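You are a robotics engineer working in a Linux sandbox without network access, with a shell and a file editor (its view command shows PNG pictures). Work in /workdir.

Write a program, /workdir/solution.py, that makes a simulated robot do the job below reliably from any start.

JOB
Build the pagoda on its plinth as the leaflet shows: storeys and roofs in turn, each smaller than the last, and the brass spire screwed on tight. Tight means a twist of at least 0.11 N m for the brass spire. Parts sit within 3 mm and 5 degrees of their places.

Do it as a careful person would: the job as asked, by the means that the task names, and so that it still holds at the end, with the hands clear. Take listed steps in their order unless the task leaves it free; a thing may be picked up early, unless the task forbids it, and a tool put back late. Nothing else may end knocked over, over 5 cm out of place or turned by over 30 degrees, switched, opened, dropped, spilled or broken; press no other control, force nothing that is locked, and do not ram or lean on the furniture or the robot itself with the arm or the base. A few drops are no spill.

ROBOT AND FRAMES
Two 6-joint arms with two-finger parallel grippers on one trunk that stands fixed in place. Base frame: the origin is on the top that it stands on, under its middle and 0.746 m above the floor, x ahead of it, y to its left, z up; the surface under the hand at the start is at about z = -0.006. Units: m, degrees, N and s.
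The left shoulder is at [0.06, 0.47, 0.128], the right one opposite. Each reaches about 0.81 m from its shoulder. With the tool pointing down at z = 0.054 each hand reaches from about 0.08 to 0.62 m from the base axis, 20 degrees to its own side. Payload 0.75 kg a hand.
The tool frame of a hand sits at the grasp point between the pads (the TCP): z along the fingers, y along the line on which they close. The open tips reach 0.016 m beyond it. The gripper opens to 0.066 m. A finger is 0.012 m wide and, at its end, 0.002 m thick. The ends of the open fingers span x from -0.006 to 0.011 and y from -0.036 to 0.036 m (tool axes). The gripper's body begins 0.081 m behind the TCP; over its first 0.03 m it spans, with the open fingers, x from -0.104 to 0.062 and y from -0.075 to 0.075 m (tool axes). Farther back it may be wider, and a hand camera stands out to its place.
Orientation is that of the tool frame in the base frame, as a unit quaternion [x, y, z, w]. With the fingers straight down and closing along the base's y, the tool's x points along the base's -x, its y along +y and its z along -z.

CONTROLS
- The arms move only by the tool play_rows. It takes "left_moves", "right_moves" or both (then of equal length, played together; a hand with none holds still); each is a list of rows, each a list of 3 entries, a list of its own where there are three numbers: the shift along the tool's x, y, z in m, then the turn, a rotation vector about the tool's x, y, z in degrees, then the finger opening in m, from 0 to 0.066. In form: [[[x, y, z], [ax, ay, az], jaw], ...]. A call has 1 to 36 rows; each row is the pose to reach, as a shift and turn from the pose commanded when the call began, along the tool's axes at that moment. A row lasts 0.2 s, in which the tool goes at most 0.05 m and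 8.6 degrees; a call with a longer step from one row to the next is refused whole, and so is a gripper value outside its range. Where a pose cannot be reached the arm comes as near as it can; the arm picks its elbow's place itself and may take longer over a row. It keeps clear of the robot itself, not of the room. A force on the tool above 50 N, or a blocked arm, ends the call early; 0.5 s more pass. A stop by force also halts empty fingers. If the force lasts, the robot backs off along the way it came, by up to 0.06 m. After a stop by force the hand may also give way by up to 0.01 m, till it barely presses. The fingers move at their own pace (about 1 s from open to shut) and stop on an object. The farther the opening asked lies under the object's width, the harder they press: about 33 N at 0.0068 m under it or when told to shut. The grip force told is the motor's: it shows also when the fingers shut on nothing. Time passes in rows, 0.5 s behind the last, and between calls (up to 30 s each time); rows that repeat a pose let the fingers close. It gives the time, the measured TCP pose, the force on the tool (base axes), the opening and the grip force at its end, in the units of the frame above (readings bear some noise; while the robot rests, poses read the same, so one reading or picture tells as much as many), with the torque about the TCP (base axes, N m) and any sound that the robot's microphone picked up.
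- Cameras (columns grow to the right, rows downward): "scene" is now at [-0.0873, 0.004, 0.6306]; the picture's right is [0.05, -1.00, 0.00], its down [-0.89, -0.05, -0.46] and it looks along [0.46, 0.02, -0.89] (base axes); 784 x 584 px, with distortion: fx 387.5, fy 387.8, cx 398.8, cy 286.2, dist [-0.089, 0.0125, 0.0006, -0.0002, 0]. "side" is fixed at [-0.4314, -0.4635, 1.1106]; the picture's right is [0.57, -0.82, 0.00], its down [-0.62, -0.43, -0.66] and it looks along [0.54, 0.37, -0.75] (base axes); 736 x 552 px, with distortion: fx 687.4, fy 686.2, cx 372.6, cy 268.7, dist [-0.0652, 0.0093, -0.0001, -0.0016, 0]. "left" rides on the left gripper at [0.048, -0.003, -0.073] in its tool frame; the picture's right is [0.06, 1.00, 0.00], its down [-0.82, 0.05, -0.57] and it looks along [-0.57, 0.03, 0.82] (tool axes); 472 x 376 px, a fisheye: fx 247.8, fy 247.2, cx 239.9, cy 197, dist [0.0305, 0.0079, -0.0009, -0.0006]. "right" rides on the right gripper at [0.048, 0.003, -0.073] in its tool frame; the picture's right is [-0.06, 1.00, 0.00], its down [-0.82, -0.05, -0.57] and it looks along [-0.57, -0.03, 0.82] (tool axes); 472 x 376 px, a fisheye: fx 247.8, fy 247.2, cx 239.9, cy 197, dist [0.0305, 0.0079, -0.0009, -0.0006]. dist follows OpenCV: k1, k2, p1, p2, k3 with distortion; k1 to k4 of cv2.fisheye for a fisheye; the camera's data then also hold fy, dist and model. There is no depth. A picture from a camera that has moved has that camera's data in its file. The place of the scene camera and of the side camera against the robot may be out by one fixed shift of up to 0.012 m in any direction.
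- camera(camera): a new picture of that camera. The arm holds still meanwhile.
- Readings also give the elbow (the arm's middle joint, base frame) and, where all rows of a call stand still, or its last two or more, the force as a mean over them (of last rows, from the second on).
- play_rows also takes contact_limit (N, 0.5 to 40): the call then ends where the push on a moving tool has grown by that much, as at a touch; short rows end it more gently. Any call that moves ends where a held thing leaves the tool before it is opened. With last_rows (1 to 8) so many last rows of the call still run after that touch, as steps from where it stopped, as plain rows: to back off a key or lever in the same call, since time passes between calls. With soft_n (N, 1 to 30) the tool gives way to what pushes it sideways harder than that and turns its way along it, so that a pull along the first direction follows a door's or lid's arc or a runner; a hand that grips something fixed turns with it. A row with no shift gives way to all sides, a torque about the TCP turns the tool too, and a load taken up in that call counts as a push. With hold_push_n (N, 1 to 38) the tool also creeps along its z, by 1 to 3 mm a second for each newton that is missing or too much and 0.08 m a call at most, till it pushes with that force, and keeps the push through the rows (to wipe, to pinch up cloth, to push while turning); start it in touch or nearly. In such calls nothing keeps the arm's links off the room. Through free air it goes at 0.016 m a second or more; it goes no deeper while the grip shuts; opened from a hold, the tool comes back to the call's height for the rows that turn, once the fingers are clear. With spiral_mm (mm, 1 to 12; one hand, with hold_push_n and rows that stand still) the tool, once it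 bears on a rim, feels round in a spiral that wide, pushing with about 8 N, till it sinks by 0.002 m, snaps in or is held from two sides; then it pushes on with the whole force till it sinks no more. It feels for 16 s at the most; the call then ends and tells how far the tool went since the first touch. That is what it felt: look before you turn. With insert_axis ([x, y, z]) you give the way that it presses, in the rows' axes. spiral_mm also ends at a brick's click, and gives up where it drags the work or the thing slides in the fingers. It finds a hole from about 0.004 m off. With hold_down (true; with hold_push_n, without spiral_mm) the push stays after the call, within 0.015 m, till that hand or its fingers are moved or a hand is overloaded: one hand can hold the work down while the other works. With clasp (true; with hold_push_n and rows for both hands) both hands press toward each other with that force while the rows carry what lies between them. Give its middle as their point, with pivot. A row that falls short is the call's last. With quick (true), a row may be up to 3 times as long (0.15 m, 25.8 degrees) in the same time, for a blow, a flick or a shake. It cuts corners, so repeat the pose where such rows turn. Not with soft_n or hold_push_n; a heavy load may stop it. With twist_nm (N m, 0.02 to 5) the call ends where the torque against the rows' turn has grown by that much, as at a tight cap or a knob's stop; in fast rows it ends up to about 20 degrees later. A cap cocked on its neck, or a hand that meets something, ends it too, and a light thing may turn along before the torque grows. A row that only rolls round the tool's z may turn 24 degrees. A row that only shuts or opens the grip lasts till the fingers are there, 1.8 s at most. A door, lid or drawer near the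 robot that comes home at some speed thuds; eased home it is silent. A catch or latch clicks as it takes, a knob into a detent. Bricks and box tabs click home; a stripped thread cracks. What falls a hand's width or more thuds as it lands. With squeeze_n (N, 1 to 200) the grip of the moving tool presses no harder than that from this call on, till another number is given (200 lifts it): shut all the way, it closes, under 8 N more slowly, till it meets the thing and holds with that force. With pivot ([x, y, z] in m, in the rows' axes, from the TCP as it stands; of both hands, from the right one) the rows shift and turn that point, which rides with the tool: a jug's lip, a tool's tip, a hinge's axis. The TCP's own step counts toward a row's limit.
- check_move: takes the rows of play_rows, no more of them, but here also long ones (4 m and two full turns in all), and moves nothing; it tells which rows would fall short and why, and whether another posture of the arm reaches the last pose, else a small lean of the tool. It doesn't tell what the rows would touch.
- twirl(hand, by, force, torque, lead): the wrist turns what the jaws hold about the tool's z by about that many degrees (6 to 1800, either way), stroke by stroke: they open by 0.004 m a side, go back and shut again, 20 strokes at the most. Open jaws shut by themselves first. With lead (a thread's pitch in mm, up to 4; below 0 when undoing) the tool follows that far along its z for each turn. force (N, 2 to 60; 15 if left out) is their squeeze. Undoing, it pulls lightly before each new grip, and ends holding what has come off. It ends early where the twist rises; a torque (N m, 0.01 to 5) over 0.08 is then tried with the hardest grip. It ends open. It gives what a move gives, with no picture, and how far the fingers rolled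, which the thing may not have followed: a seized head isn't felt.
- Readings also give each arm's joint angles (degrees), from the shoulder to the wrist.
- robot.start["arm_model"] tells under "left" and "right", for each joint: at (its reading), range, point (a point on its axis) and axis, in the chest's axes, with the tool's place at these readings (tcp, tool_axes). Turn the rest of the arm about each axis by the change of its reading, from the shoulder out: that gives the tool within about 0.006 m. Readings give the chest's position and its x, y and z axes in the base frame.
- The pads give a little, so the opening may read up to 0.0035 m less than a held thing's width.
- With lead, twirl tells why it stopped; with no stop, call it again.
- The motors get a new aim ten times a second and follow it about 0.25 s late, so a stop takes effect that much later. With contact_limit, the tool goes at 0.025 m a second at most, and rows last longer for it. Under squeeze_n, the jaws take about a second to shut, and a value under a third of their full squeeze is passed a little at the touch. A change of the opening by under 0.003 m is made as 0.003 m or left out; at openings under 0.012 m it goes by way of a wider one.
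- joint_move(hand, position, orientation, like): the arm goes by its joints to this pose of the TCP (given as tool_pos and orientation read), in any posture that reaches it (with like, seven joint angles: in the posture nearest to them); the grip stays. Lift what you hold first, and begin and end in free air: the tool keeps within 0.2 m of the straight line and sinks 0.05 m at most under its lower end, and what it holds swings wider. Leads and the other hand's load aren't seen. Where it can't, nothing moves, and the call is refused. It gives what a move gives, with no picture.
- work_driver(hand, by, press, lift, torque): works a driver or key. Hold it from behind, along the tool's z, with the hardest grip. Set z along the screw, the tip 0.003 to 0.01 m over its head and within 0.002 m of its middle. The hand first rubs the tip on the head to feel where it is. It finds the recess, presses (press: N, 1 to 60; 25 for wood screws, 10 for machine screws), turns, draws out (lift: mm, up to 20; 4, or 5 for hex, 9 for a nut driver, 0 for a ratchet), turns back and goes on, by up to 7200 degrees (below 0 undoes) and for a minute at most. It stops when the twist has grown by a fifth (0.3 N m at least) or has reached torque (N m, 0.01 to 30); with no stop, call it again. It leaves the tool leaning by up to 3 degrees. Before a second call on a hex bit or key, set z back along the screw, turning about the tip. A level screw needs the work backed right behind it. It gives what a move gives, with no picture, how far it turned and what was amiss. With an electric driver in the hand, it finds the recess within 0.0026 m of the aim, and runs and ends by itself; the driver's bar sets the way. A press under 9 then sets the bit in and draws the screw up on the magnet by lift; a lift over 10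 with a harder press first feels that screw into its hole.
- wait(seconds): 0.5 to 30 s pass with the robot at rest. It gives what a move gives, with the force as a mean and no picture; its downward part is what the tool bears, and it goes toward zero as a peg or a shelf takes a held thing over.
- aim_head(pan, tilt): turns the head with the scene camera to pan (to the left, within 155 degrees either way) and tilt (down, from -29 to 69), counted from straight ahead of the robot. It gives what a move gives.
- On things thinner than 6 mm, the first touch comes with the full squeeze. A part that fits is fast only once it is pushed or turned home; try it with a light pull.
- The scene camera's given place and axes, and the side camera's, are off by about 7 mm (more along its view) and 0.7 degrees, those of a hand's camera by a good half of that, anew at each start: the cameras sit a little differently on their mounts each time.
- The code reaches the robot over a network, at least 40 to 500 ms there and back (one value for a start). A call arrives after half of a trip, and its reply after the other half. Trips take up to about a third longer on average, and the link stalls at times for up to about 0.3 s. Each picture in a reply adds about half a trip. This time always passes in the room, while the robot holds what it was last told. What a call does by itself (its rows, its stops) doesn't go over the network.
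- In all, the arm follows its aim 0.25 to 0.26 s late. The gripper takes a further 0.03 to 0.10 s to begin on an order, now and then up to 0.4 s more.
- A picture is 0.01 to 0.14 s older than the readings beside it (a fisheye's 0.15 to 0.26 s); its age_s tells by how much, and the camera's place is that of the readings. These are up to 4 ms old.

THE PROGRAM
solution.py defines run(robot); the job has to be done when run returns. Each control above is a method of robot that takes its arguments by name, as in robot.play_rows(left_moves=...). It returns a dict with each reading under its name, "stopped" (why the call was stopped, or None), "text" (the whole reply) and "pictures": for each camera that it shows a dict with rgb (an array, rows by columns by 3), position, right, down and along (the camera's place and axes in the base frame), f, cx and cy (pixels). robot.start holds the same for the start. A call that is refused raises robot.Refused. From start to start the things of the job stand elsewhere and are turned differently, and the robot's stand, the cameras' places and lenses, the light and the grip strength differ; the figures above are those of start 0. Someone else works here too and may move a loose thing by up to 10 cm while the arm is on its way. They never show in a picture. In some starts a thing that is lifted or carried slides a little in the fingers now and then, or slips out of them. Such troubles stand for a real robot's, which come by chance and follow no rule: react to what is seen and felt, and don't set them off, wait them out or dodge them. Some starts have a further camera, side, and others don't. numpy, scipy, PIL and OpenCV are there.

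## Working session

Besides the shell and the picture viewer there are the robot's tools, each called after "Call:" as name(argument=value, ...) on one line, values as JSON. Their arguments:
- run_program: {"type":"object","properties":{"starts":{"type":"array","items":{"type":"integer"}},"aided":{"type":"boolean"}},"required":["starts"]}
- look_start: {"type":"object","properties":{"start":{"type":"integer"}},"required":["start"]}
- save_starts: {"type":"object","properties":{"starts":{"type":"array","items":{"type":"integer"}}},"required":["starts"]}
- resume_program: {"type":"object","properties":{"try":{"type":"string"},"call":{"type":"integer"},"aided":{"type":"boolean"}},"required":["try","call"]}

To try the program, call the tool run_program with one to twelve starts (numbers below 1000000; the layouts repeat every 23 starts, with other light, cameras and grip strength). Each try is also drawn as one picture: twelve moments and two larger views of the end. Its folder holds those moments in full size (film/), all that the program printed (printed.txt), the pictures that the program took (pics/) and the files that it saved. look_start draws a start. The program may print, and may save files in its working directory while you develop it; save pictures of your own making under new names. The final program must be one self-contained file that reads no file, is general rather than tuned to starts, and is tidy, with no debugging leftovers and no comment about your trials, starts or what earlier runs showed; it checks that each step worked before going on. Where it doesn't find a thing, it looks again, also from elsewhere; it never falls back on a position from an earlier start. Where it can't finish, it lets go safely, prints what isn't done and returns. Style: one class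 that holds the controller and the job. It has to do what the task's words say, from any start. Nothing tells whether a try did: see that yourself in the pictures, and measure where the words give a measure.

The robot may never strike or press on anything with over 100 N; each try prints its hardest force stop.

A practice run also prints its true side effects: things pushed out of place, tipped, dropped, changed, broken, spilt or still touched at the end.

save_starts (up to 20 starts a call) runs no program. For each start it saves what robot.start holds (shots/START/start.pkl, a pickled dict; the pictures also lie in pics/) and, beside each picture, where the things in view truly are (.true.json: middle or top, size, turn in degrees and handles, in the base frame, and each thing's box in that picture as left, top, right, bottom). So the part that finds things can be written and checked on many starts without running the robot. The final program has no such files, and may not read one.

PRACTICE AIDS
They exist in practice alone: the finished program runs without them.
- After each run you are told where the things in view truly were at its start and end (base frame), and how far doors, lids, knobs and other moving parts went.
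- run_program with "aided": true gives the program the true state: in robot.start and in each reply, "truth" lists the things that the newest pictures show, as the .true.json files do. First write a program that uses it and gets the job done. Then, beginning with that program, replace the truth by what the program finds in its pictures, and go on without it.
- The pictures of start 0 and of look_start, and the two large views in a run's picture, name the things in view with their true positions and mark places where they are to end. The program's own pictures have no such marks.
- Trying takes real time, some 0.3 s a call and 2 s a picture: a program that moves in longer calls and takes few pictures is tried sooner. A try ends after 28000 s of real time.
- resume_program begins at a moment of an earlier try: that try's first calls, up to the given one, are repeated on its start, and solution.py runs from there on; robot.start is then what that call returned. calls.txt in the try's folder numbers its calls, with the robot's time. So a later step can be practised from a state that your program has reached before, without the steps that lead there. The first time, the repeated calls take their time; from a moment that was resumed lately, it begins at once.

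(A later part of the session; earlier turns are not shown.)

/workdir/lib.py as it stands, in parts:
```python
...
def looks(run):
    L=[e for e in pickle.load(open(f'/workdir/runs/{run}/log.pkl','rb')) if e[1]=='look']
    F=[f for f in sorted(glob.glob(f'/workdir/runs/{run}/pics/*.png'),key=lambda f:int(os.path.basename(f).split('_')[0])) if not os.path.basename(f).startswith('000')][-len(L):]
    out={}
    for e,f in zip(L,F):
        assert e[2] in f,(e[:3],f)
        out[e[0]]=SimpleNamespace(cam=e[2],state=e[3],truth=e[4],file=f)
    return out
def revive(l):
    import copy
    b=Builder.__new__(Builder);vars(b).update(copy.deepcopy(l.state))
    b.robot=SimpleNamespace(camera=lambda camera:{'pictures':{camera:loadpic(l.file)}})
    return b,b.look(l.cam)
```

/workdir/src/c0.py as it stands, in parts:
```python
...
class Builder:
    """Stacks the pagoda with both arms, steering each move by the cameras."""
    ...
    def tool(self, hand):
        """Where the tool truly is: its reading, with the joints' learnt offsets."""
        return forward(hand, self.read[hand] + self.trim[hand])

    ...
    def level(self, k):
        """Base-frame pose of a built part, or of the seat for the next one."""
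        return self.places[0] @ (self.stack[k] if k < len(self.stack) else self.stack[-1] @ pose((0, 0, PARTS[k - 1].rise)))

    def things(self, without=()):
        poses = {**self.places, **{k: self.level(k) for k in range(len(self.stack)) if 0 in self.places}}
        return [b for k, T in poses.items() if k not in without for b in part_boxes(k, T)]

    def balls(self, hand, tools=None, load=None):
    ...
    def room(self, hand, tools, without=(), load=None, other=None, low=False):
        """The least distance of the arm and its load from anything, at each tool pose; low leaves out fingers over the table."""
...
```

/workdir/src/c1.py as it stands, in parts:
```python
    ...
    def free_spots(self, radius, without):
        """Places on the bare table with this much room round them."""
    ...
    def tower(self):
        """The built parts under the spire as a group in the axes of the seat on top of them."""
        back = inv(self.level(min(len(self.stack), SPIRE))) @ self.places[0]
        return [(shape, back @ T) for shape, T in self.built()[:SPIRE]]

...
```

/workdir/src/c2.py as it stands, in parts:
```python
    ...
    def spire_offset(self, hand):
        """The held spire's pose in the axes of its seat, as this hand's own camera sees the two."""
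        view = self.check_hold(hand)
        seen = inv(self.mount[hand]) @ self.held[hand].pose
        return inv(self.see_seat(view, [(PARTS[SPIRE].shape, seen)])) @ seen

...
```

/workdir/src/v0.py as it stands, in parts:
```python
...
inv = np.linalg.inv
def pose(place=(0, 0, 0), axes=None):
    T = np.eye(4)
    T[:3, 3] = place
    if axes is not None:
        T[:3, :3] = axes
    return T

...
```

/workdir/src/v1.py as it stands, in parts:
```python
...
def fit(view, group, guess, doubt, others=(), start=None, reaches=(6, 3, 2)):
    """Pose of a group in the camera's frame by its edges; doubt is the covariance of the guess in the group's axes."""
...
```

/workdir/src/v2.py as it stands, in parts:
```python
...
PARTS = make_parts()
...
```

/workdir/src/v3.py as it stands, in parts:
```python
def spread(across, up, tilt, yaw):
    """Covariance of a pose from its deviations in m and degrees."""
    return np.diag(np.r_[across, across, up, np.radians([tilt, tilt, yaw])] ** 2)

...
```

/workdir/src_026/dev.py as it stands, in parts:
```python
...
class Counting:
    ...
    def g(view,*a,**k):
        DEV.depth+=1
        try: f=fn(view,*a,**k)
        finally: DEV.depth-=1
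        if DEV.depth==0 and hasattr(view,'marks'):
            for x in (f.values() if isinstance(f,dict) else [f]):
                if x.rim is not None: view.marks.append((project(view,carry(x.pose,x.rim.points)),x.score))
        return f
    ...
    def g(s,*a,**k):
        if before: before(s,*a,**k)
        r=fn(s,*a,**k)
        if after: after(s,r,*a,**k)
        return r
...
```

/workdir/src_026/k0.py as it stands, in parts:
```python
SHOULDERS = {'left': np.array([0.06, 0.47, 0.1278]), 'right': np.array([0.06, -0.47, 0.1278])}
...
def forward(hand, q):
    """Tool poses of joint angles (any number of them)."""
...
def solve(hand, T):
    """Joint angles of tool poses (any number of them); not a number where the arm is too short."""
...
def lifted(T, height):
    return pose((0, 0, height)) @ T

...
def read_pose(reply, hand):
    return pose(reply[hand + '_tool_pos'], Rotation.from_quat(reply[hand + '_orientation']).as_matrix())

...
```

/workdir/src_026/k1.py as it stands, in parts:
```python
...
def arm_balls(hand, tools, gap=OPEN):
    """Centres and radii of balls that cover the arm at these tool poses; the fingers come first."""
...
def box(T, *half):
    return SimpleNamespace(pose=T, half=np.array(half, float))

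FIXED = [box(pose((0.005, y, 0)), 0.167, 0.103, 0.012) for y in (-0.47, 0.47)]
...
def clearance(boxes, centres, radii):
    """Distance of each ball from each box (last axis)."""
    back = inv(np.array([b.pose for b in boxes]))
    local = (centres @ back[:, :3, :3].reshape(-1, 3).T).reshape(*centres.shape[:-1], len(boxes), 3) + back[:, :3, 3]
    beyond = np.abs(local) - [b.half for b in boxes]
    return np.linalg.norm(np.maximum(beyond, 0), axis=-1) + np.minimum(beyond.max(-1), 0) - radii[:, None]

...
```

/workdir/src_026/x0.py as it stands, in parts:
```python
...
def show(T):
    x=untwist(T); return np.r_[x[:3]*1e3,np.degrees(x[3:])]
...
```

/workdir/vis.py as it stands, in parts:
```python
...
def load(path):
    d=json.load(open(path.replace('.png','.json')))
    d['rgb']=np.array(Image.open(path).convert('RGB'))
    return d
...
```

View /workdir/pics/m.jpg

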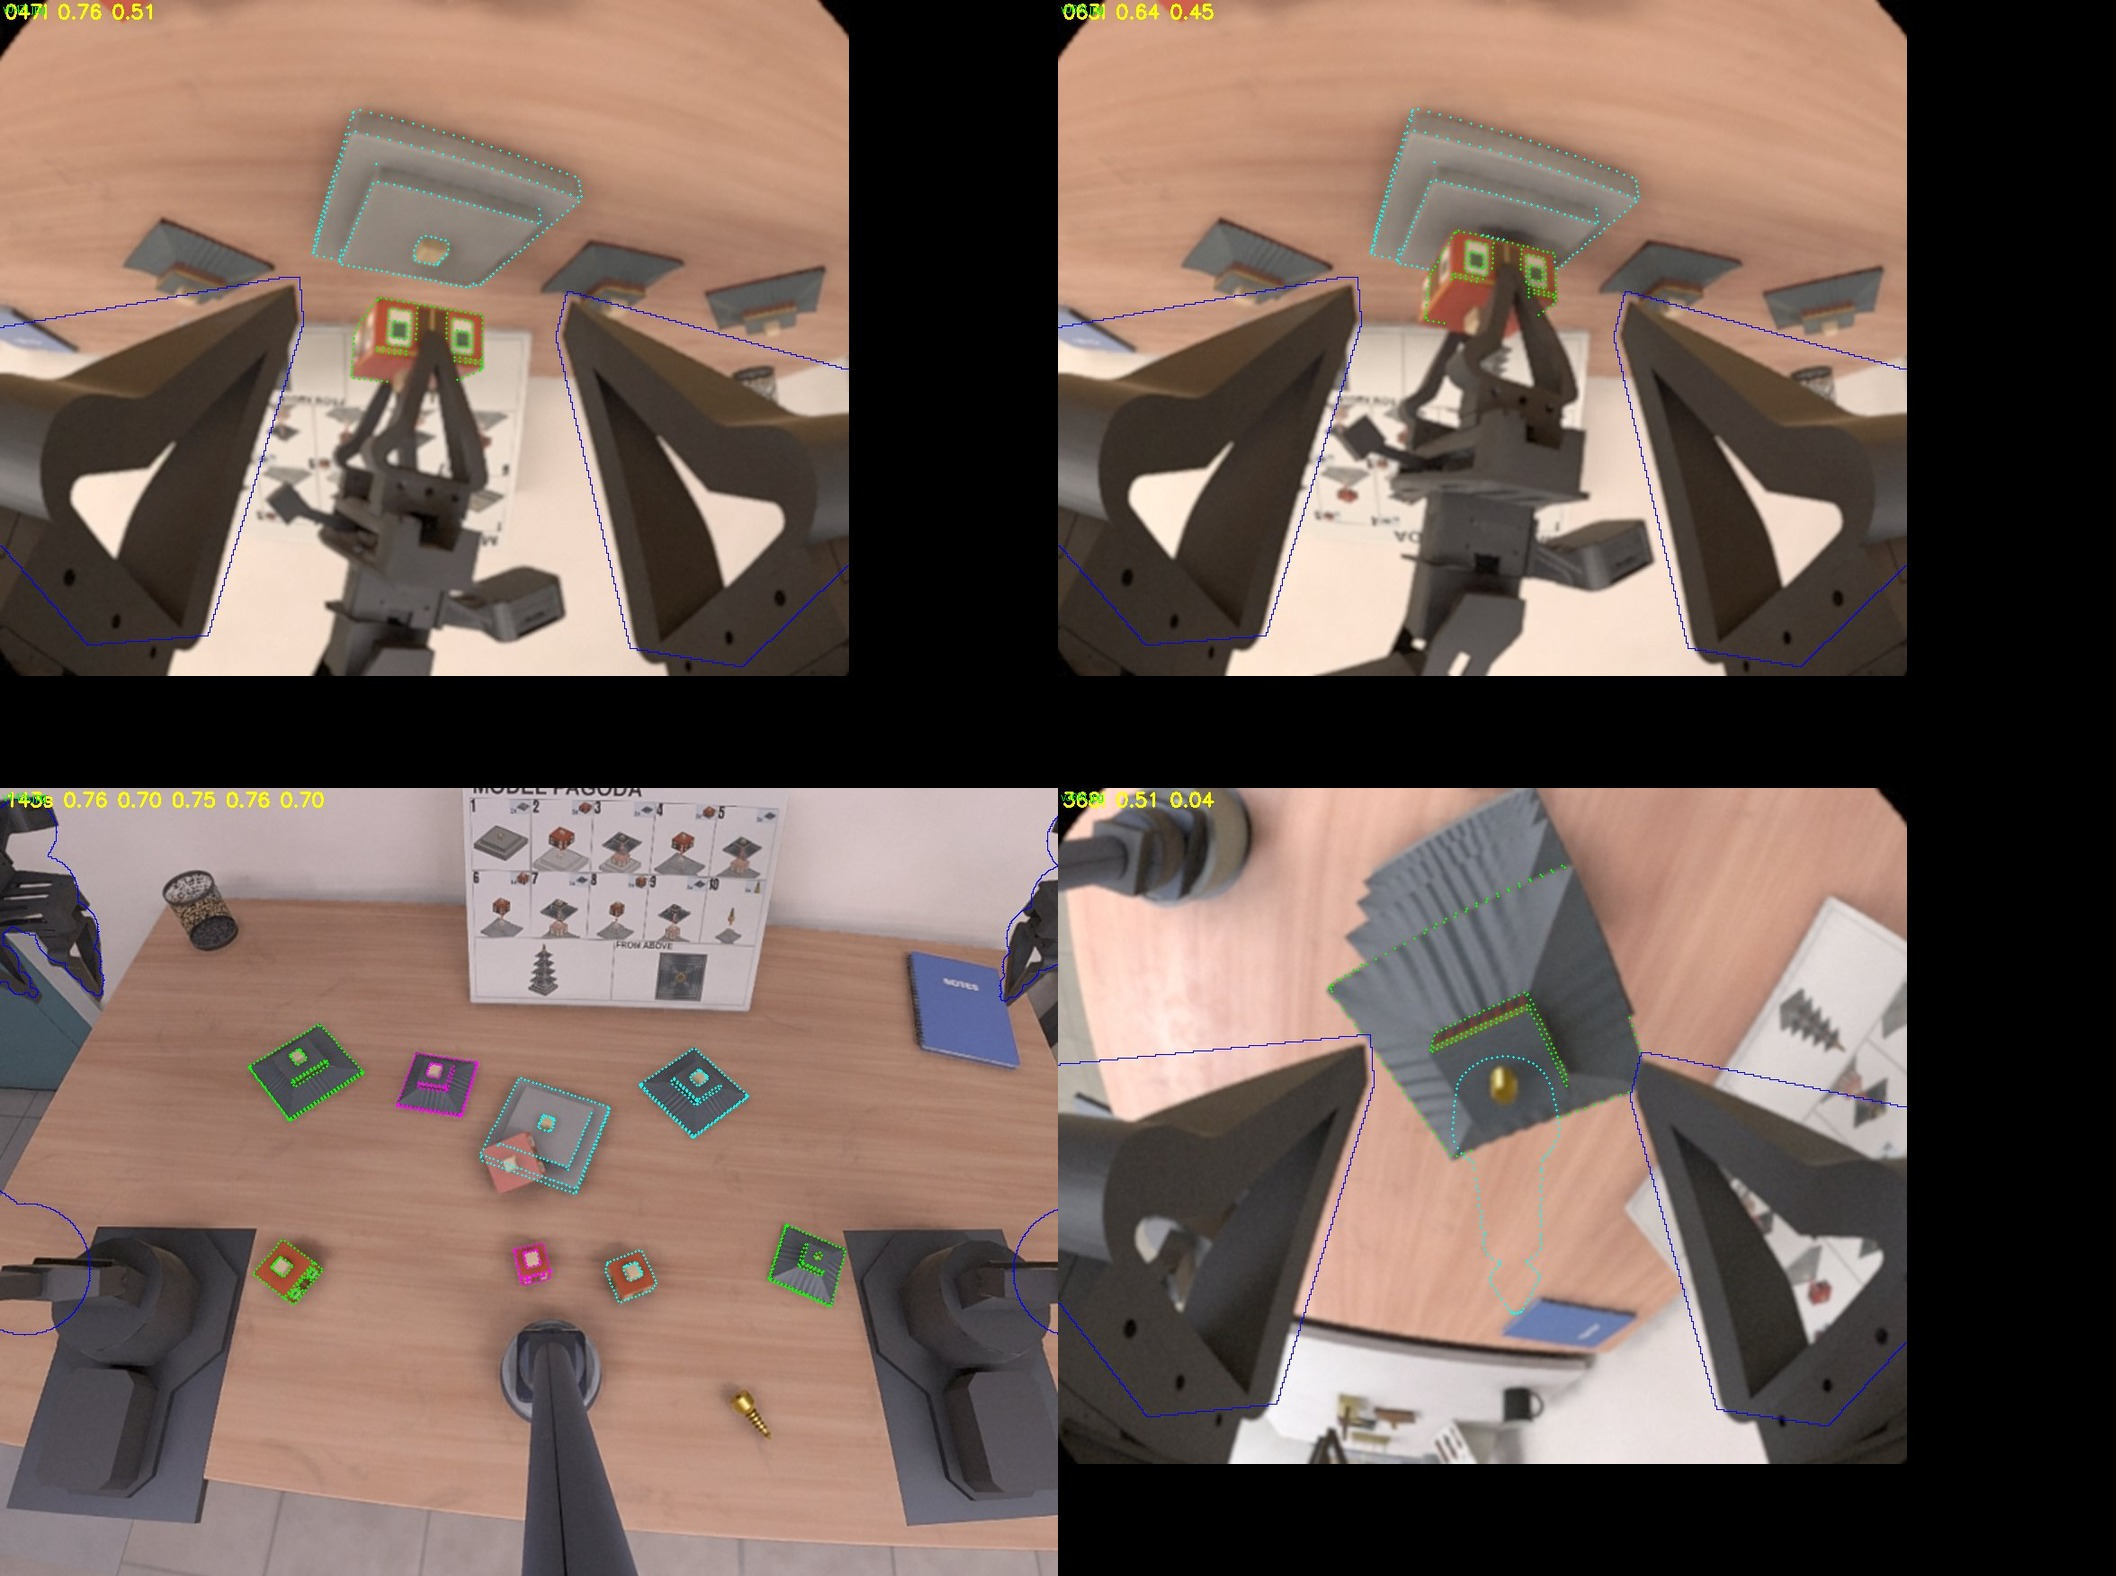

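```bash
cd /workdir && sed -n 12,36p runs/027_start7/printed.txt | cut -c1-135; echo; sed -n 24,47p runs/027_start22/printed.txt | cut -c1-135; echo; sed -n 142,165p runs/027_start22/printed.txt | cut -c1-135; echo;  sed -n 106,113p runs/027_start4/printed.txt | cut -c1-135
cat > t19.py <<'E'
from lib import *
def rows(run,a,b,h):
    for e in pickle.load(open(f'runs/{run}/log.pkl','rb')):
        if e[1]!='look' and a<=e[0]<=b:
            r=e[3];print(run,e[0],e[1],len(e[2].get(h+'_moves',[])),r['time'],r[h+'_tool_pos'],r[h+'_finger_gap'],r[h+'_finger_force'],r[h+'_wrist_force'],[r[k] for k in r if 'sound' in k or 'heard' in k])
if __name__=='__main__':
  rows('027_start15',23,28,'right');rows('027_start15',135,140,'right');rows('027_start4',377,384,'left');rows('027_start4',391,395,'left');rows('027_start22',469,475,'right')
E
python3 t19.py
```

```text
51 pick left 2 pitch 10 [ -6. -15. 147.   6.  38. -26.] t 79.3
53  locate left 2 moved 0.7 0.76 trim [-0.2  0.1 -0.   1.5 -0.5 -2.2]
56  locate left 2 moved 0.7 0.74 trim 
64  tower right 0.65 [ 1.1  2.2  0.5 -0.2  0.6 -0.6] [-1.   0.1 -0.4  2.2  1.6  1.4]
66  offset 0.61 0.67 [-6.   1.2 47.1  1.  -0.5  0.6] true [ 5.9 -1.6 45.   1. ] tilt 1 [-2.5, 4.3, -3.2]
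69  offset 0.65 0.67 [ 0.6 -0.7 14.1  0.   0.3 -0.1] true [ 1.  -0.1 12.  -0. ] tilt 1 [-0.1, -0.7, -0.4]
75  offset 0.64 0.67 [ 0.3  0.4 14.8  0.2  1.   0.1] true [ 0.9 -1.1 14.   1. ] tilt 1 [1.1, -0.5, -1.3]
78  lower True [-1.5, 1.3, 13.0]
79  offset 0.66 0.64 [-0.4  1.2  9.6  0.6  1.6 -0.1] true [ 1.9 -1.2  9.  -0. ] tilt 1 [-1.5, 1.3, 13.0]
82  offset 0.66 0.70 [-1.8  6.2 16.6  1.6  2.5 -0.4] true [ 4.4 -5.6 14.  -1. ] tilt 2 [0.4, 0.1, -6.2]
85  offset 0.70 0.70 [-0.4  0.4 15.7  0.3  0.4  0.1] true [ 4.  -0.5 15.  -0. ] tilt 1 [1.1, -1.1, -0.6]
89  lower True [-2.9, 1.9, 13.2]
90  offset 0.68 0.62 [-1.8 -0.   8.5  0.3  1.2 -0.2] true [ 5.1  0.4  8.  -1. ] tilt 1 [-2.9, 1.9, 13.2]
93  offset 0.65 0.65 [-3.1  3.5 13.5  1.7  2.4 -0.4] true [ 6.6 -3.7 12.  -0. ] tilt 2 [0.1, 0.8, -5.3]
100  offset 0.68 0.67 [-1.1  0.4 13.9  0.7  0.8 -0. ] true [ 6.  -0.6 13.  -0. ] tilt 2 [-0.2, -1.0, -0.1]
102  offset 0.65 0.68 [-0.8  0.4 15.7  0.2  0.6 -0.1] true [ 6.  -0.6 14.  -0. ] tilt 3 [0.4, 0.1, -1.3]
106  lower True [-1.0, 0.7, 6.9]
107  offset 0.69 0.61 [-0.2 -0.4  7.2 -0.1  0.9  0.2] true [ 5.1  0.5  6.  -0. ] tilt 3 [-1.0, 0.7, 6.9]
110  offset 0.68 0.70 [-0.8  2.5 17.7  0.8  1.  -0.3] true [ 5.8 -2.6 16.  -0. ] tilt 3 [0.5, 0.1, -4.5]
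115  offset 0.67 0.66 [-1.1  0.5 15.6  0.1  0.6 -0.2] true [ 7.  -0.7 14.  -0. ] tilt 3 [0.9, -0.8, -0.4]
120  offset 0.66 0.65 [-0.7  0.4 15.1  0.2  0.5 -0.2] true [ 7.  -0.7 13.  -0. ] tilt 3 [-0.3, -0.6, -1.0]
124  lower True [-0.9, 0.6, 9.9]
125  offset 0.66 0.56 [-0.7 -1.2  6.9 -0.1  0.8  0.1] true [ 5.2  1.5  5.  -0. ] tilt 4 [-0.9, 0.6, 9.9]
Trouble: the roof 1 does not go onto its peg
129 put left [ 0.08  0.18 -0.  ]

92 pick left 3 pitch 30 [-22. -12. 153. -44.  46. 119.] t 149.7
94  locate left 3 moved 1.0 0.80 trim [-1.5 -0.5  0.3  2.2 -1.8  4.6]
97  locate left 3 moved 0.4 0.80 trim 
104  tower right 0.65 [-2.  -0.4  0.2  0.1 -0.4 -0.3] [ 0.7  0.4 -0.5 -2.8  1.7 -2.7]
106  offset 0.84 0.64 [ 2.3  2.8 44.4 -3.   0.6 -0. ] true [ 4.2 -0.6 44.  -0. ] tilt 3 [-4.5, 6.3, -2.0]
111  offset 0.78 0.62 [ 0.1  0.9 13.7  0.4  0.2  0.1] true [ 1.  2. 14. -0.] tilt 1 [5.5, -8.8, 0.7]
117  offset 0.79 0.61 [-0.3  0.2 13.7  0.2  0.3 -0.2] true [ 0.2  1.4 14.  -0. ] tilt 2 [4.5, -8.6, 1.5]
121  lower True [5.3, -7.2, 2.1]
122  offset 0.79 0.62 [ 0.2 -0.4  6.5 -0.5  0.6  0.2] true [-0.6  0.8  7.  -0. ] tilt 1 [5.3, -7.2, 2.1]
125  offset 0.83 0.64 [ 1.2 -0.3 25.4 -0.6  0.4  0.3] true [ 0.  0. 26. -0.] tilt 1 [-4.6, 8.1, -2.6]
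130  offset 0.80 0.63 [ 0.8  0.6 14.4  0.1  0.   0.1] true [ 0.2  1.4 15.  -0. ] tilt 2 [5.9, -9.3, 0.3]
137  offset 0.84 0.65 [ 1.2  1.9  9.   1.1 -0.3  0.7] true [ 1.4 -0.2  9.  -0. ] tilt 2 [5.1, -10.0, 0.0]
140  offset 0.78 0.65 [ 0.1  0.6 15.  -0.4 -0.1 -0.3] true [ 0.2  1.4 15.  -1. ] tilt 2 [5.9, -9.6, 0.3]
144  lower True [6.2, -8.7, 2.0]
145  offset 0.81 0.64 [ 0.4  0.3  6.2 -0.7  0.1 -0.3] true [ 0.2  1.4  7.  -1. ] tilt 2 [6.2, -8.7, 2.0]
148  offset 0.82 0.65 [ 1.3  0.  27.5 -0.6  0.2 -0.3] true [-0.  0. 28.  1.] tilt 1 [-4.8, 9.0, -3.5]
154  offset 0.82 0.64 [-0.  -0.2 15.2  0.   0.1  0.1] true [-0.6  0.8 16.   1. ] tilt 2 [4.9, -8.5, 0.8]
158  lower True [5.1, -7.7, 2.0]
159  offset 0.81 0.64 [-0.5  0.   6.9  0.   0.2  0.5] true [-0.6  0.8  7.  -0. ] tilt 2 [5.1, -7.7, 2.0]
162  offset 0.83 0.66 [ 0.5  0.3 27.  -0.4  0.6  0.1] true [ 0.2  1.4 28.  -0. ] tilt 1 [-4.7, 8.8, -1.9]
167  offset 0.79 0.63 [ 0.   0.9 14.2  0.2 -0.2  0.1] true [ 0.2  1.4 15.  -0. ] tilt 2 [6.3, -10.2, 0.8]
171  lower True [5.6, -8.0, 2.4]
172  offset 0.81 0.64 [-1.1  0.1  7.3 -0.2  0.1  0.7] true [-0.6  0.8  7.  -0. ] tilt 2 [5.6, -8.0, 2.4]
Trouble: the storey 2 does not go onto its peg

463 survey [0, 9] [399. -72.  -5.] [0.399, -0.071, 0.016] 142.0
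463 stance ('right', 0.035) (np.float64(49.57152475770729), 30, 70)
463 pick right 9 pitch 30 [ 73.  35.  84. -30.  43.  61.] t 755.4
466  locate right 9 moved 20.9 0.77 trim [ 0.8  0.6 -0.8 -2.8  1.9 -2.4]
469  locate right 9 moved 1.1 0.48 0.73 trim 
   ! 474 play_rows stopped in row 5 (right hand): the held thing left the tool; the comma None
Trouble: the right arm stopped short: stopped in row 5 (right hand): the held thing left the tool; the commanded pose is now the measur
479 survey [0, 9] [399. -72.  -5.] [0.399, -0.071, 0.016] 142.0
479 stance ('right', 0.035) (np.float64(49.58107839615741), 30, 70)
479 pick left 9 pitch 122 [-73.  32.  88.  23.  58.  90.] t 782.6
Trouble: the spire rests another way
485 survey [0, 9] [399. -72.  -5.] [0.399, -0.071, 0.016] 142.0
485 stance ('right', 0.035) (np.float64(49.5841808959559), 30, 70)
485 pick right 9 pitch 30 [ 73.  32.  90. -30.  36.  57.] t 797.7
488  locate right 9 moved 5.7 0.39 0.80 trim [ 0.8  0.6 -0.8 -2.8  1.9 -2.4]
491  locate right 9 moved 1.2 0.65 trim 
497  tower right 0.62 [-1.1  0.8  0.1 -0.7  0.2 -0.2] [ 0.7  0.6 -0.8 -2.7  1.9 -2.3]
498  spire 0.74 0.59 [-3.3 -0.4 29.8] [ 1.3 -0.6] true [-2. -3. 30.] yaw -168.0 tilt 0 roof 143.0 0 plinth 142.0 [-4.6, -3.8, -4.6] [-0
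503  spire 0.71 0.60 [-0.9  0.1 13. ] [ 1.3 -0.2] true [-1. -1. 13.] yaw -168.0 tilt 1 roof 143.0 0 plinth 142.0 [4.6, 4.9, 1.7] [0.0, 
506  spire 0.76 0.57 [ 0.1 -0.3 12.8] [-0.9  0.1] true [ 0.  0. 13.] yaw -168.0 tilt 2 roof 143.0 0 plinth 142.0 [3.6, 4.7, 1.2] [-0.12
510  lower True [2.9, 3.3, 4.4]
511  spire 0.76 0.54 [-1.2 -0.7  7. ] [-1.5 -0.3] true [-2. -1.  8.] yaw -168.0 tilt 2 roof 143.0 2 plinth 142.0 [2.9, 3.3, 4.4] [-0.12
512 stance ('right', 0.012) (np.float64(49.5841808959559), 30, 70)
513  top 0.57 0.72 h 5.7 [398.6 -72.1 258.7] 52.7 true [0. 0. 6.] yaw -168.0 tilt 0 roof 143.0 0 plinth 142.0 t 841.5

369  lower True [-1.6, -2.7, 3.4]
374 survey [0, 9] [117. 178.  -6.] [0.116, 0.177, 0.011] 134.0
374 stance ('left', 0.035) (np.float64(-78.97320099160345), 0, 150)
374 pick left 9 pitch 0 [-47.  18. 108.   0.  53.  -2.] t 598.5
376  locate left 9 moved 4.9 0.85 trim [-1.2  0.1 -1.1  3.5  1.9  3.2]
378  locate left 9 moved 1.3 0.82 trim 
   ! 383 play_rows stopped in row 7 (left hand): the held thing left the tool; the comman None
Trouble: the left arm stopped short: stopped in row 7 (left hand): the held thing left the tool; the commanded pose is now the measured
027_start15 23 play_rows 5 28.5 [0.2581, -0.2728, 0.0295] 0.066 0.0 [1.0, 0.2, 0.7] []
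027_start15 24 play_rows 3 29.9 [0.2577, -0.273, 0.0293] 0.0571 32.8 [-1.5, -0.8, 4.8] []
027_start15 25 play_rows 5 31.7 [0.2574, -0.2753, 0.0591] 0.0571 32.5 [-0.3, -0.1, -3.9] []
027_start15 27 play_rows 12 34.3 [0.3132, -0.1063, 0.1043] 0.0 25.9 [0.2, 0.0, -0.3] []
027_start15 28 joint_move 0 35.2 [0.3104, -0.1107, 0.1104] 0.0 25.4 [-1.5, -1.8, -0.9] []
027_start15 135 play_rows 5 194.9 [0.1911, 0.0733, 0.0226] 0.066 0.1 [-1.3, 0.8, 1.1] []
027_start15 136 play_rows 3 196.5 [0.1907, 0.073, 0.0223] 0.0571 33.1 [-0.5, -3.8, 2.9] []
027_start15 137 play_rows 5 198.1 [0.1904, 0.072, 0.0459] 0.0571 32.4 [1.2, 2.3, -3.1] []
027_start15 139 play_rows 15 201.2 [0.2588, 0.0362, 0.0858] 0.0 26.0 [-1.3, -2.4, -0.9] []
027_start15 140 joint_move 0 202.1 [0.2569, 0.0321, 0.0927] 0.0 25.7 [-2.2, -5.1, -0.9] []
027_start4 377 play_rows 6 604.0 [0.3274, 0.1793, 0.0263] 0.0657 0.0 [0.3, 0.5, 1.9] []
027_start4 379 play_rows 5 605.8 [0.3268, 0.1796, 0.0075] 0.0657 0.1 [0.1, -0.6, 2.6] []
027_start4 380 play_rows 3 607.6 [0.3271, 0.1795, 0.0074] 0.0213 32.8 [0.7, -1.0, 8.4] []
027_start4 381 play_rows 5 609.2 [0.3245, 0.1811, 0.0335] 0.0215 33.2 [1.1, -0.4, -4.3] []
027_start4 383 play_rows 18 611.4 [0.2495, 0.1034, 0.1638] 0.0 25.6 [-0.1, 0.6, -2.1] []
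027_start4 384 joint_move 0 612.3 [0.2473, 0.1063, 0.1735] 0.0 25.3 [-2.2, 3.2, -1.3] []
027_start4 391 play_rows 6 625.5 [0.2348, 0.1663, 0.0317] 0.0659 0.1 [1.3, 0.0, 1.6] []
027_start4 392 play_rows 6 627.4 [0.233, 0.1655, 0.0332] 0.0659 0.1 [-0.3, -0.4, 2.4] []
027_start4 394 play_rows 5 629.2 [0.2331, 0.1667, 0.0239] 0.0659 0.4 [0.7, 8.6, 25.3] []
027_start4 395 play_rows 5 630.8 [0.2327, 0.1649, 0.0535] 0.0659 0.0 [0.3, -0.3, -1.4] []
027_start22 470 play_rows 5 768.4 [0.2729, 0.0337, 0.0155] 0.066 0.1 [-0.3, -0.6, 2.0] []
027_start22 471 play_rows 3 770.3 [0.2684, 0.0358, 0.0154] 0.021 32.8 [-1.2, -0.9, 2.7] []
027_start22 472 play_rows 5 772.0 [0.2685, 0.0329, 0.0385] 0.0207 32.8 [-0.3, -1.2, -3.2] []
027_start22 474 play_rows 18 774.0 [0.2708, 0.0231, 0.1491] 0.0 23.7 [0.6, 0.2, -1.6] []
027_start22 475 joint_move 0 774.9 [0.2694, 0.0193, 0.1543] 0.0 23.7 [-2.0, -3.8, -1.6] []
```

```bash
cd /workdir && cat > t20.py <<'E'
from lib import *
def state(run,n):
    b=Builder.__new__(Builder);vars(b).update(pickle.load(open(f'runs/{run}/state{n}.pkl','rb'))[0]);return b
if __name__=='__main__':
  for q in ([74.3,-17.3,152,-39.6,64.7,133.2],[75.7,-18,152,-39.7,65.5,133.5]):
    T=forward('right',np.radians(q));c,r=arm_balls('right',T);g=clearance(FIXED,c,r)[:22];i=np.unravel_index(g.argmin(),g.shape);print(g.min(),i,c[i[0]]-SHOULDERS['right'],r[i[0]])
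    print((np.linalg.norm(c[:16,None]-c[22:],axis=-1)-r[:16,None]-r[22:]).min(1)*1e3)
  print(sorted(glob.glob('runs/027_start8/state*'))[-4:],glob.glob('runs/027_start1/state*'))
  b=state('027_start8',575);h='left';c,r=b.balls(h);g=clearance(b.things(),c,r);print(g.min(),np.unravel_index(g.argmin(),g.shape),show(b.tool(h)),show(b.level(9)),np.degrees(b.read[h]))
  for z in (0,.01,.03,.05,.07,.13): print(z,b.room(h,[lifted(b.tool(h),z)])*1e3,np.degrees(solve(h,lifted(b.tool(h),z))))
  b=state('027_start1',48);top=b.floor
  bare = top.seen & (top.grey < 0.5) & (np.abs(top.red) < 0.3) & (top.light > -0.3)
  Image.fromarray((bare[::-1,::-1]*200+top.seen[::-1,::-1]*55).astype(np.uint8)).save('pics/m.png')
  print(b.free_spots(.11,[2]))
E
python3 t20.py
```

```text
0.027763175660766692 (np.int64(10), np.int64(3)) [0.08 0.1  0.01] 0.03
[201.77 192.38 179.2  161.96 149.14 131.55 108.33  76.78  88.72 147.76  56.57  97.17 106.41 122.74  85.86  93.54]
0.026362553480366924 (np.int64(10), np.int64(3)) [0.07 0.1  0.01] 0.03
[200.11 190.79 177.71 160.66 147.3  129.74 106.6   75.2   87.71 146.71  55.32  96.09 105.32 121.68  85.33  93.54]
['runs/027_start8/state556.pkl', 'runs/027_start8/state558.pkl', 'runs/027_start8/state575.pkl', 'runs/027_start8/state98.pkl'] ['runs/027_start1/state51.pkl', 'runs/027_start1/state53.pkl', 'runs/027_start1/state48.pkl', 'runs/027_start1/state50.pkl', 'runs/027_start1/state52.pkl', 'runs/027_start1/state47.pkl', 'runs/027_start1/state49.pkl', 'runs/027_start1/state43.pkl', 'runs/027_start1/state14.pkl']
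0.010057047064252776 (np.int64(2), np.int64(27)) [ 218.19  192.57  286.89 -179.43   13.73    0.08] [215.2  186.95 257.76   0.     0.    81.94] [-58.2   -6.63  86.84  -4.53 101.46 130.04]
0 [10.06] [-60.3   -6.72  86.36  -0.02 100.42 128.45]
0.01 [11.25] [-60.3   -6.34  84.    -0.02 102.4  128.45]
0.03 [13.06] [-60.3   -5.35  78.97  -0.02 106.45 128.45]
0.05 [17.13] [-60.3   -4.04  73.47  -0.02 110.64 128.45]
0.07 [32.2] [-60.3   -2.35  67.37  -0.02 115.04 128.45]
0.13 [89.04] [-60.3    6.58  42.18  -0.02 131.3  128.44]
[[-0.06  0.18 -0.  ]
 [-0.06  0.22 -0.  ]
 [-0.02  0.18 -0.  ]
 [-0.02  0.22 -0.  ]
 [ 0.01  0.18 -0.  ]
 [ 0.01  0.22 -0.  ]
 [ 0.05  0.18 -0.  ]
 [ 0.29 -0.52 -0.  ]
 [ 0.29 -0.48 -0.  ]
 [ 0.29  0.46 -0.  ]
 [ 0.29  0.5  -0.  ]
 [ 0.29  0.53 -0.  ]
 [ 0.33 -0.62 -0.  ]
 [ 0.33 -0.59 -0.  ]
 [ 0.33 -0.55 -0.  ]
 [ 0.33 -0.52 -0.  ]
 [ 0.33 -0.48 -0.  ]
 [ 0.33  0.46 -0.  ]
 [ 0.33  0.5  -0.  ]
 [ 0.33  0.53 -0.  ]
 [ 0.33  0.57 -0.  ]
 [ 0.33  0.6  -0.  ]
 [ 0.36 -0.62 -0.  ]
 [ 0.36 -0.59 -0.  ]
 [ 0.36 -0.55 -0.  ]
 [ 0.36 -0.52 -0.  ]
 [ 0.36  0.39 -0.  ]
 [ 0.36  0.43 -0.  ]
 [ 0.36  0.46 -0.  ]
 [ 0.36  0.5  -0.  ]
 [ 0.36  0.53 -0.  ]
 [ 0.36  0.57 -0.  ]
 [ 0.36  0.6  -0.  ]
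 [ 0.4  -0.62 -0.  ]
 [ 0.4  -0.59 -0.  ]
 [ 0.4  -0.55 -0.  ]
 [ 0.4  -0.52 -0.  ]
 [ 0.4   0.15 -0.  ]
 [ 0.4   0.18 -0.  ]
 [ 0.4   0.22 -0.  ]
 [ 0.4   0.25 -0.  ]
 [ 0.4   0.29 -0.  ]
 [ 0.4   0.32 -0.  ]
 [ 0.4   0.36 -0.  ]
 [ 0.4   0.39 -0.  ]
 [ 0.4   0.43 -0.  ]
 [ 0.4   0.46 -0.  ]
 [ 0.4   0.5  -0.  ]
 [ 0.4   0.53 -0.  ]
 [ 0.4   0.57 -0.  ]
 [ 0.43 -0.62 -0.  ]
 [ 0.43 -0.59 -0.  ]
 [ 0.43 -0.55 -0.  ]
 [ 0.43 -0.52 -0.  ]
 [ 0.43  0.08 -0.  ]
 [ 0.43  0.11 -0.  ]
 [ 0.43  0.15 -0.  ]
 [ 0.43  0.18 -0.  ]
 [ 0.43  0.22 -0.  ]
 [ 0.43  0.25 -0.  ]
 [ 0.43  0.29 -0.  ]
 [ 0.43  0.32 -0.  ]
 [ 0.43  0.36 -0.  ]
 [ 0.43  0.39 -0.  ]
 [ 0.43  0.43 -0.  ]
 [ 0.43  0.46 -0.  ]
 [ 0.47 -0.62 -0.  ]
 [ 0.47 -0.59 -0.  ]
 [ 0.47 -0.55 -0.  ]
 [ 0.47 -0.52 -0.  ]
 [ 0.47  0.22 -0.  ]
 [ 0.47  0.25 -0.  ]
 [ 0.47  0.29 -0.  ]
 [ 0.47  0.32 -0.  ]
 [ 0.47  0.36 -0.  ]
 [ 0.47  0.39 -0.  ]
 [ 0.47  0.43 -0.  ]
 [ 0.47  0.46 -0.  ]
 [ 0.5  -0.62 -0.  ]
 [ 0.5  -0.59 -0.  ]
 [ 0.5  -0.55 -0.  ]
 [ 0.5   0.25 -0.  ]
 [ 0.5   0.29 -0.  ]
 [ 0.5   0.32 -0.  ]
 [ 0.5   0.36 -0.  ]
 [ 0.5   0.39 -0.  ]
 [ 0.5   0.43 -0.  ]
 [ 0.54 -0.62 -0.  ]
 [ 0.54 -0.59 -0.  ]
 [ 0.54  0.25 -0.  ]
 [ 0.54  0.29 -0.  ]
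 [ 0.54  0.32 -0.  ]
 [ 0.54  0.36 -0.  ]
 [ 0.54  0.39 -0.  ]
 [ 0.54  0.43 -0.  ]
 [ 0.57 -0.62 -0.  ]
 [ 0.57 -0.59 -0.  ]
 [ 0.57  0.25 -0.  ]
 [ 0.57  0.29 -0.  ]
 [ 0.57  0.32 -0.  ]
 [ 0.57  0.36 -0.  ]
 [ 0.57  0.39 -0.  ]
 [ 0.57  0.43 -0.  ]
 [ 0.61  0.29 -0.  ]]
```

View /workdir/pics/m.png

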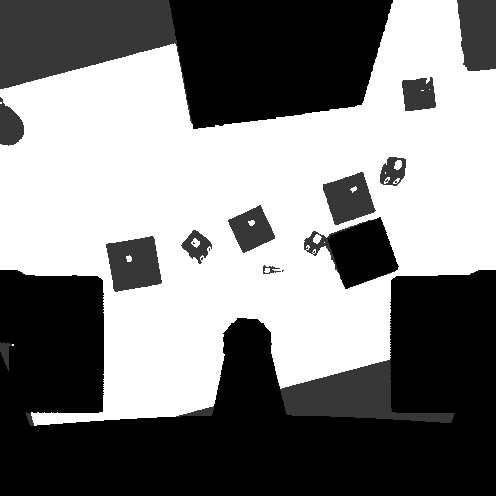

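```bash
cd /workdir && cat > t21.py <<'E'
from lib import *
import re
for run in ['026_start15']+['027_start%d'%s for s in (2,3,5,6,7,8,22)]:
    n=[int(l.split()[0]) for l in open(f'runs/{run}/printed.txt') if re.match(r'\d+  spire',l)][-1]
    l=looks(run)[n];b,v=revive(l);h=l.cam
    o=b.spire_offset(h);seen=inv(b.mount[h])@b.held[h].pose;tower=b.tower();g=inv(v.pose)@b.seat
    others=[(s,g@T) for s,T in tower[:-1]]+[(PARTS[9].shape,seen)]
    f=fit(v,tower[-1:],g,spread(.002,.002,2,2),others,reaches=(6,4,3,2,2))
    e=inv(f.pose)@seen
    print(run,(o[:3,3]*1e3).round(1),'%.2f'%f.score,(e[:3,3]*1e3).round(1),np.degrees(e[:2,2]).round(1))
SQ=[box(pose((0.06,y,0.07)),.066,.066,.08) for y in (-.47,.47)]
out=[]
for run in glob.glob('runs/027*'):
    for e in pickle.load(open(run+'/log.pkl','rb')):
        if e[1]=='play_rows':
            for h in SHOULDERS:
                c,r=arm_balls(h,read_pose(e[3],h));g=clearance(FIXED[2:10],c[:16],r[:16]).min(1)
                if g.min()<.04: out.append((round(g.min()*1e3),round(clearance(SQ,c[:16],r[:16]).min()*1e3),run[9:],int(g.argmin()),tuple(((c[g.argmin()]-SHOULDERS[h]*(1,1,0))*100).round().tolist()),any('reach' in k for k in e[3])))
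for o in sorted(set(out))[:22]: print(o)
E
python3 t21.py
```

```text
026_start15 [0.4 0.5 6.6] 0.57 [-0.1 -0.1  5.9] [-2.2 -2.2]
027_start2 [ 0.1 -0.4  6.2] 0.59 [ 0.5 -0.4  5.7] [ 1.2 -0.1]
027_start3 [0.5 0.4 6.4] 0.73 [0.6 0.5 6.3] [0.3 0.4]
027_start5 [1.  0.5 7.8] 0.54 [1.  0.3 7.4] [ 0.1 -0.2]
027_start6 [0.4 0.  6.1] 0.71 [0.6 0.1 6.6] [0.7 0.6]
027_start7 [ 0.5 -0.2  5.7] 0.57 [ 0.6 -0.1  5.4] [0.5 0.8]
027_start8 [-0.2 -0.3  5.9] 0.74 [-0.1 -0.7  6.1] [ 0.  -0.9]
027_start22 [-1.2 -0.7  7. ] 0.61 [-0.1 -0.9  5.9] [ 2.1 -0.8]
(22, 2, 'start9', 10, (7.0, 10.0, 16.0), False)
(23, 2, 'start9', 10, (7.0, 10.0, 16.0), False)
(24, 3, 'start9', 10, (7.0, 10.0, 16.0), False)
(25, 3, 'start9', 10, (7.0, 10.0, 16.0), False)
(26, 4, 'start9', 10, (7.0, 10.0, 14.0), True)
(27, 4, 'start9', 10, (7.0, 10.0, 13.0), True)
(27, 4, 'start9', 10, (7.0, 10.0, 14.0), True)
(27, 4, 'start9', 10, (8.0, 10.0, 13.0), True)
(27, 4, 'start9', 10, (8.0, 10.0, 14.0), True)
(28, 5, 'start9', 10, (8.0, 10.0, 13.0), True)
(28, 20, 'start5', 13, (5.0, -11.0, 16.0), False)
(28, 20, 'start5', 13, (6.0, -11.0, 13.0), False)
(30, 22, 'start5', 13, (6.0, -11.0, 15.0), False)
(35, 27, 'start5', 13, (6.0, -11.0, 18.0), False)
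(37, 14, 'start2', 13, (8.0, -10.0, 13.0), False)
(37, 16, 'start2', 13, (7.0, -10.0, 10.0), False)
(37, 16, 'start2', 13, (7.0, -10.0, 14.0), False)
(38, 16, 'start2', 13, (8.0, -10.0, 11.0), False)
(39, 17, 'start2', 13, (8.0, -10.0, 13.0), False)
(40, 16, 'start2', 13, (8.0, -10.0, 16.0), False)
```

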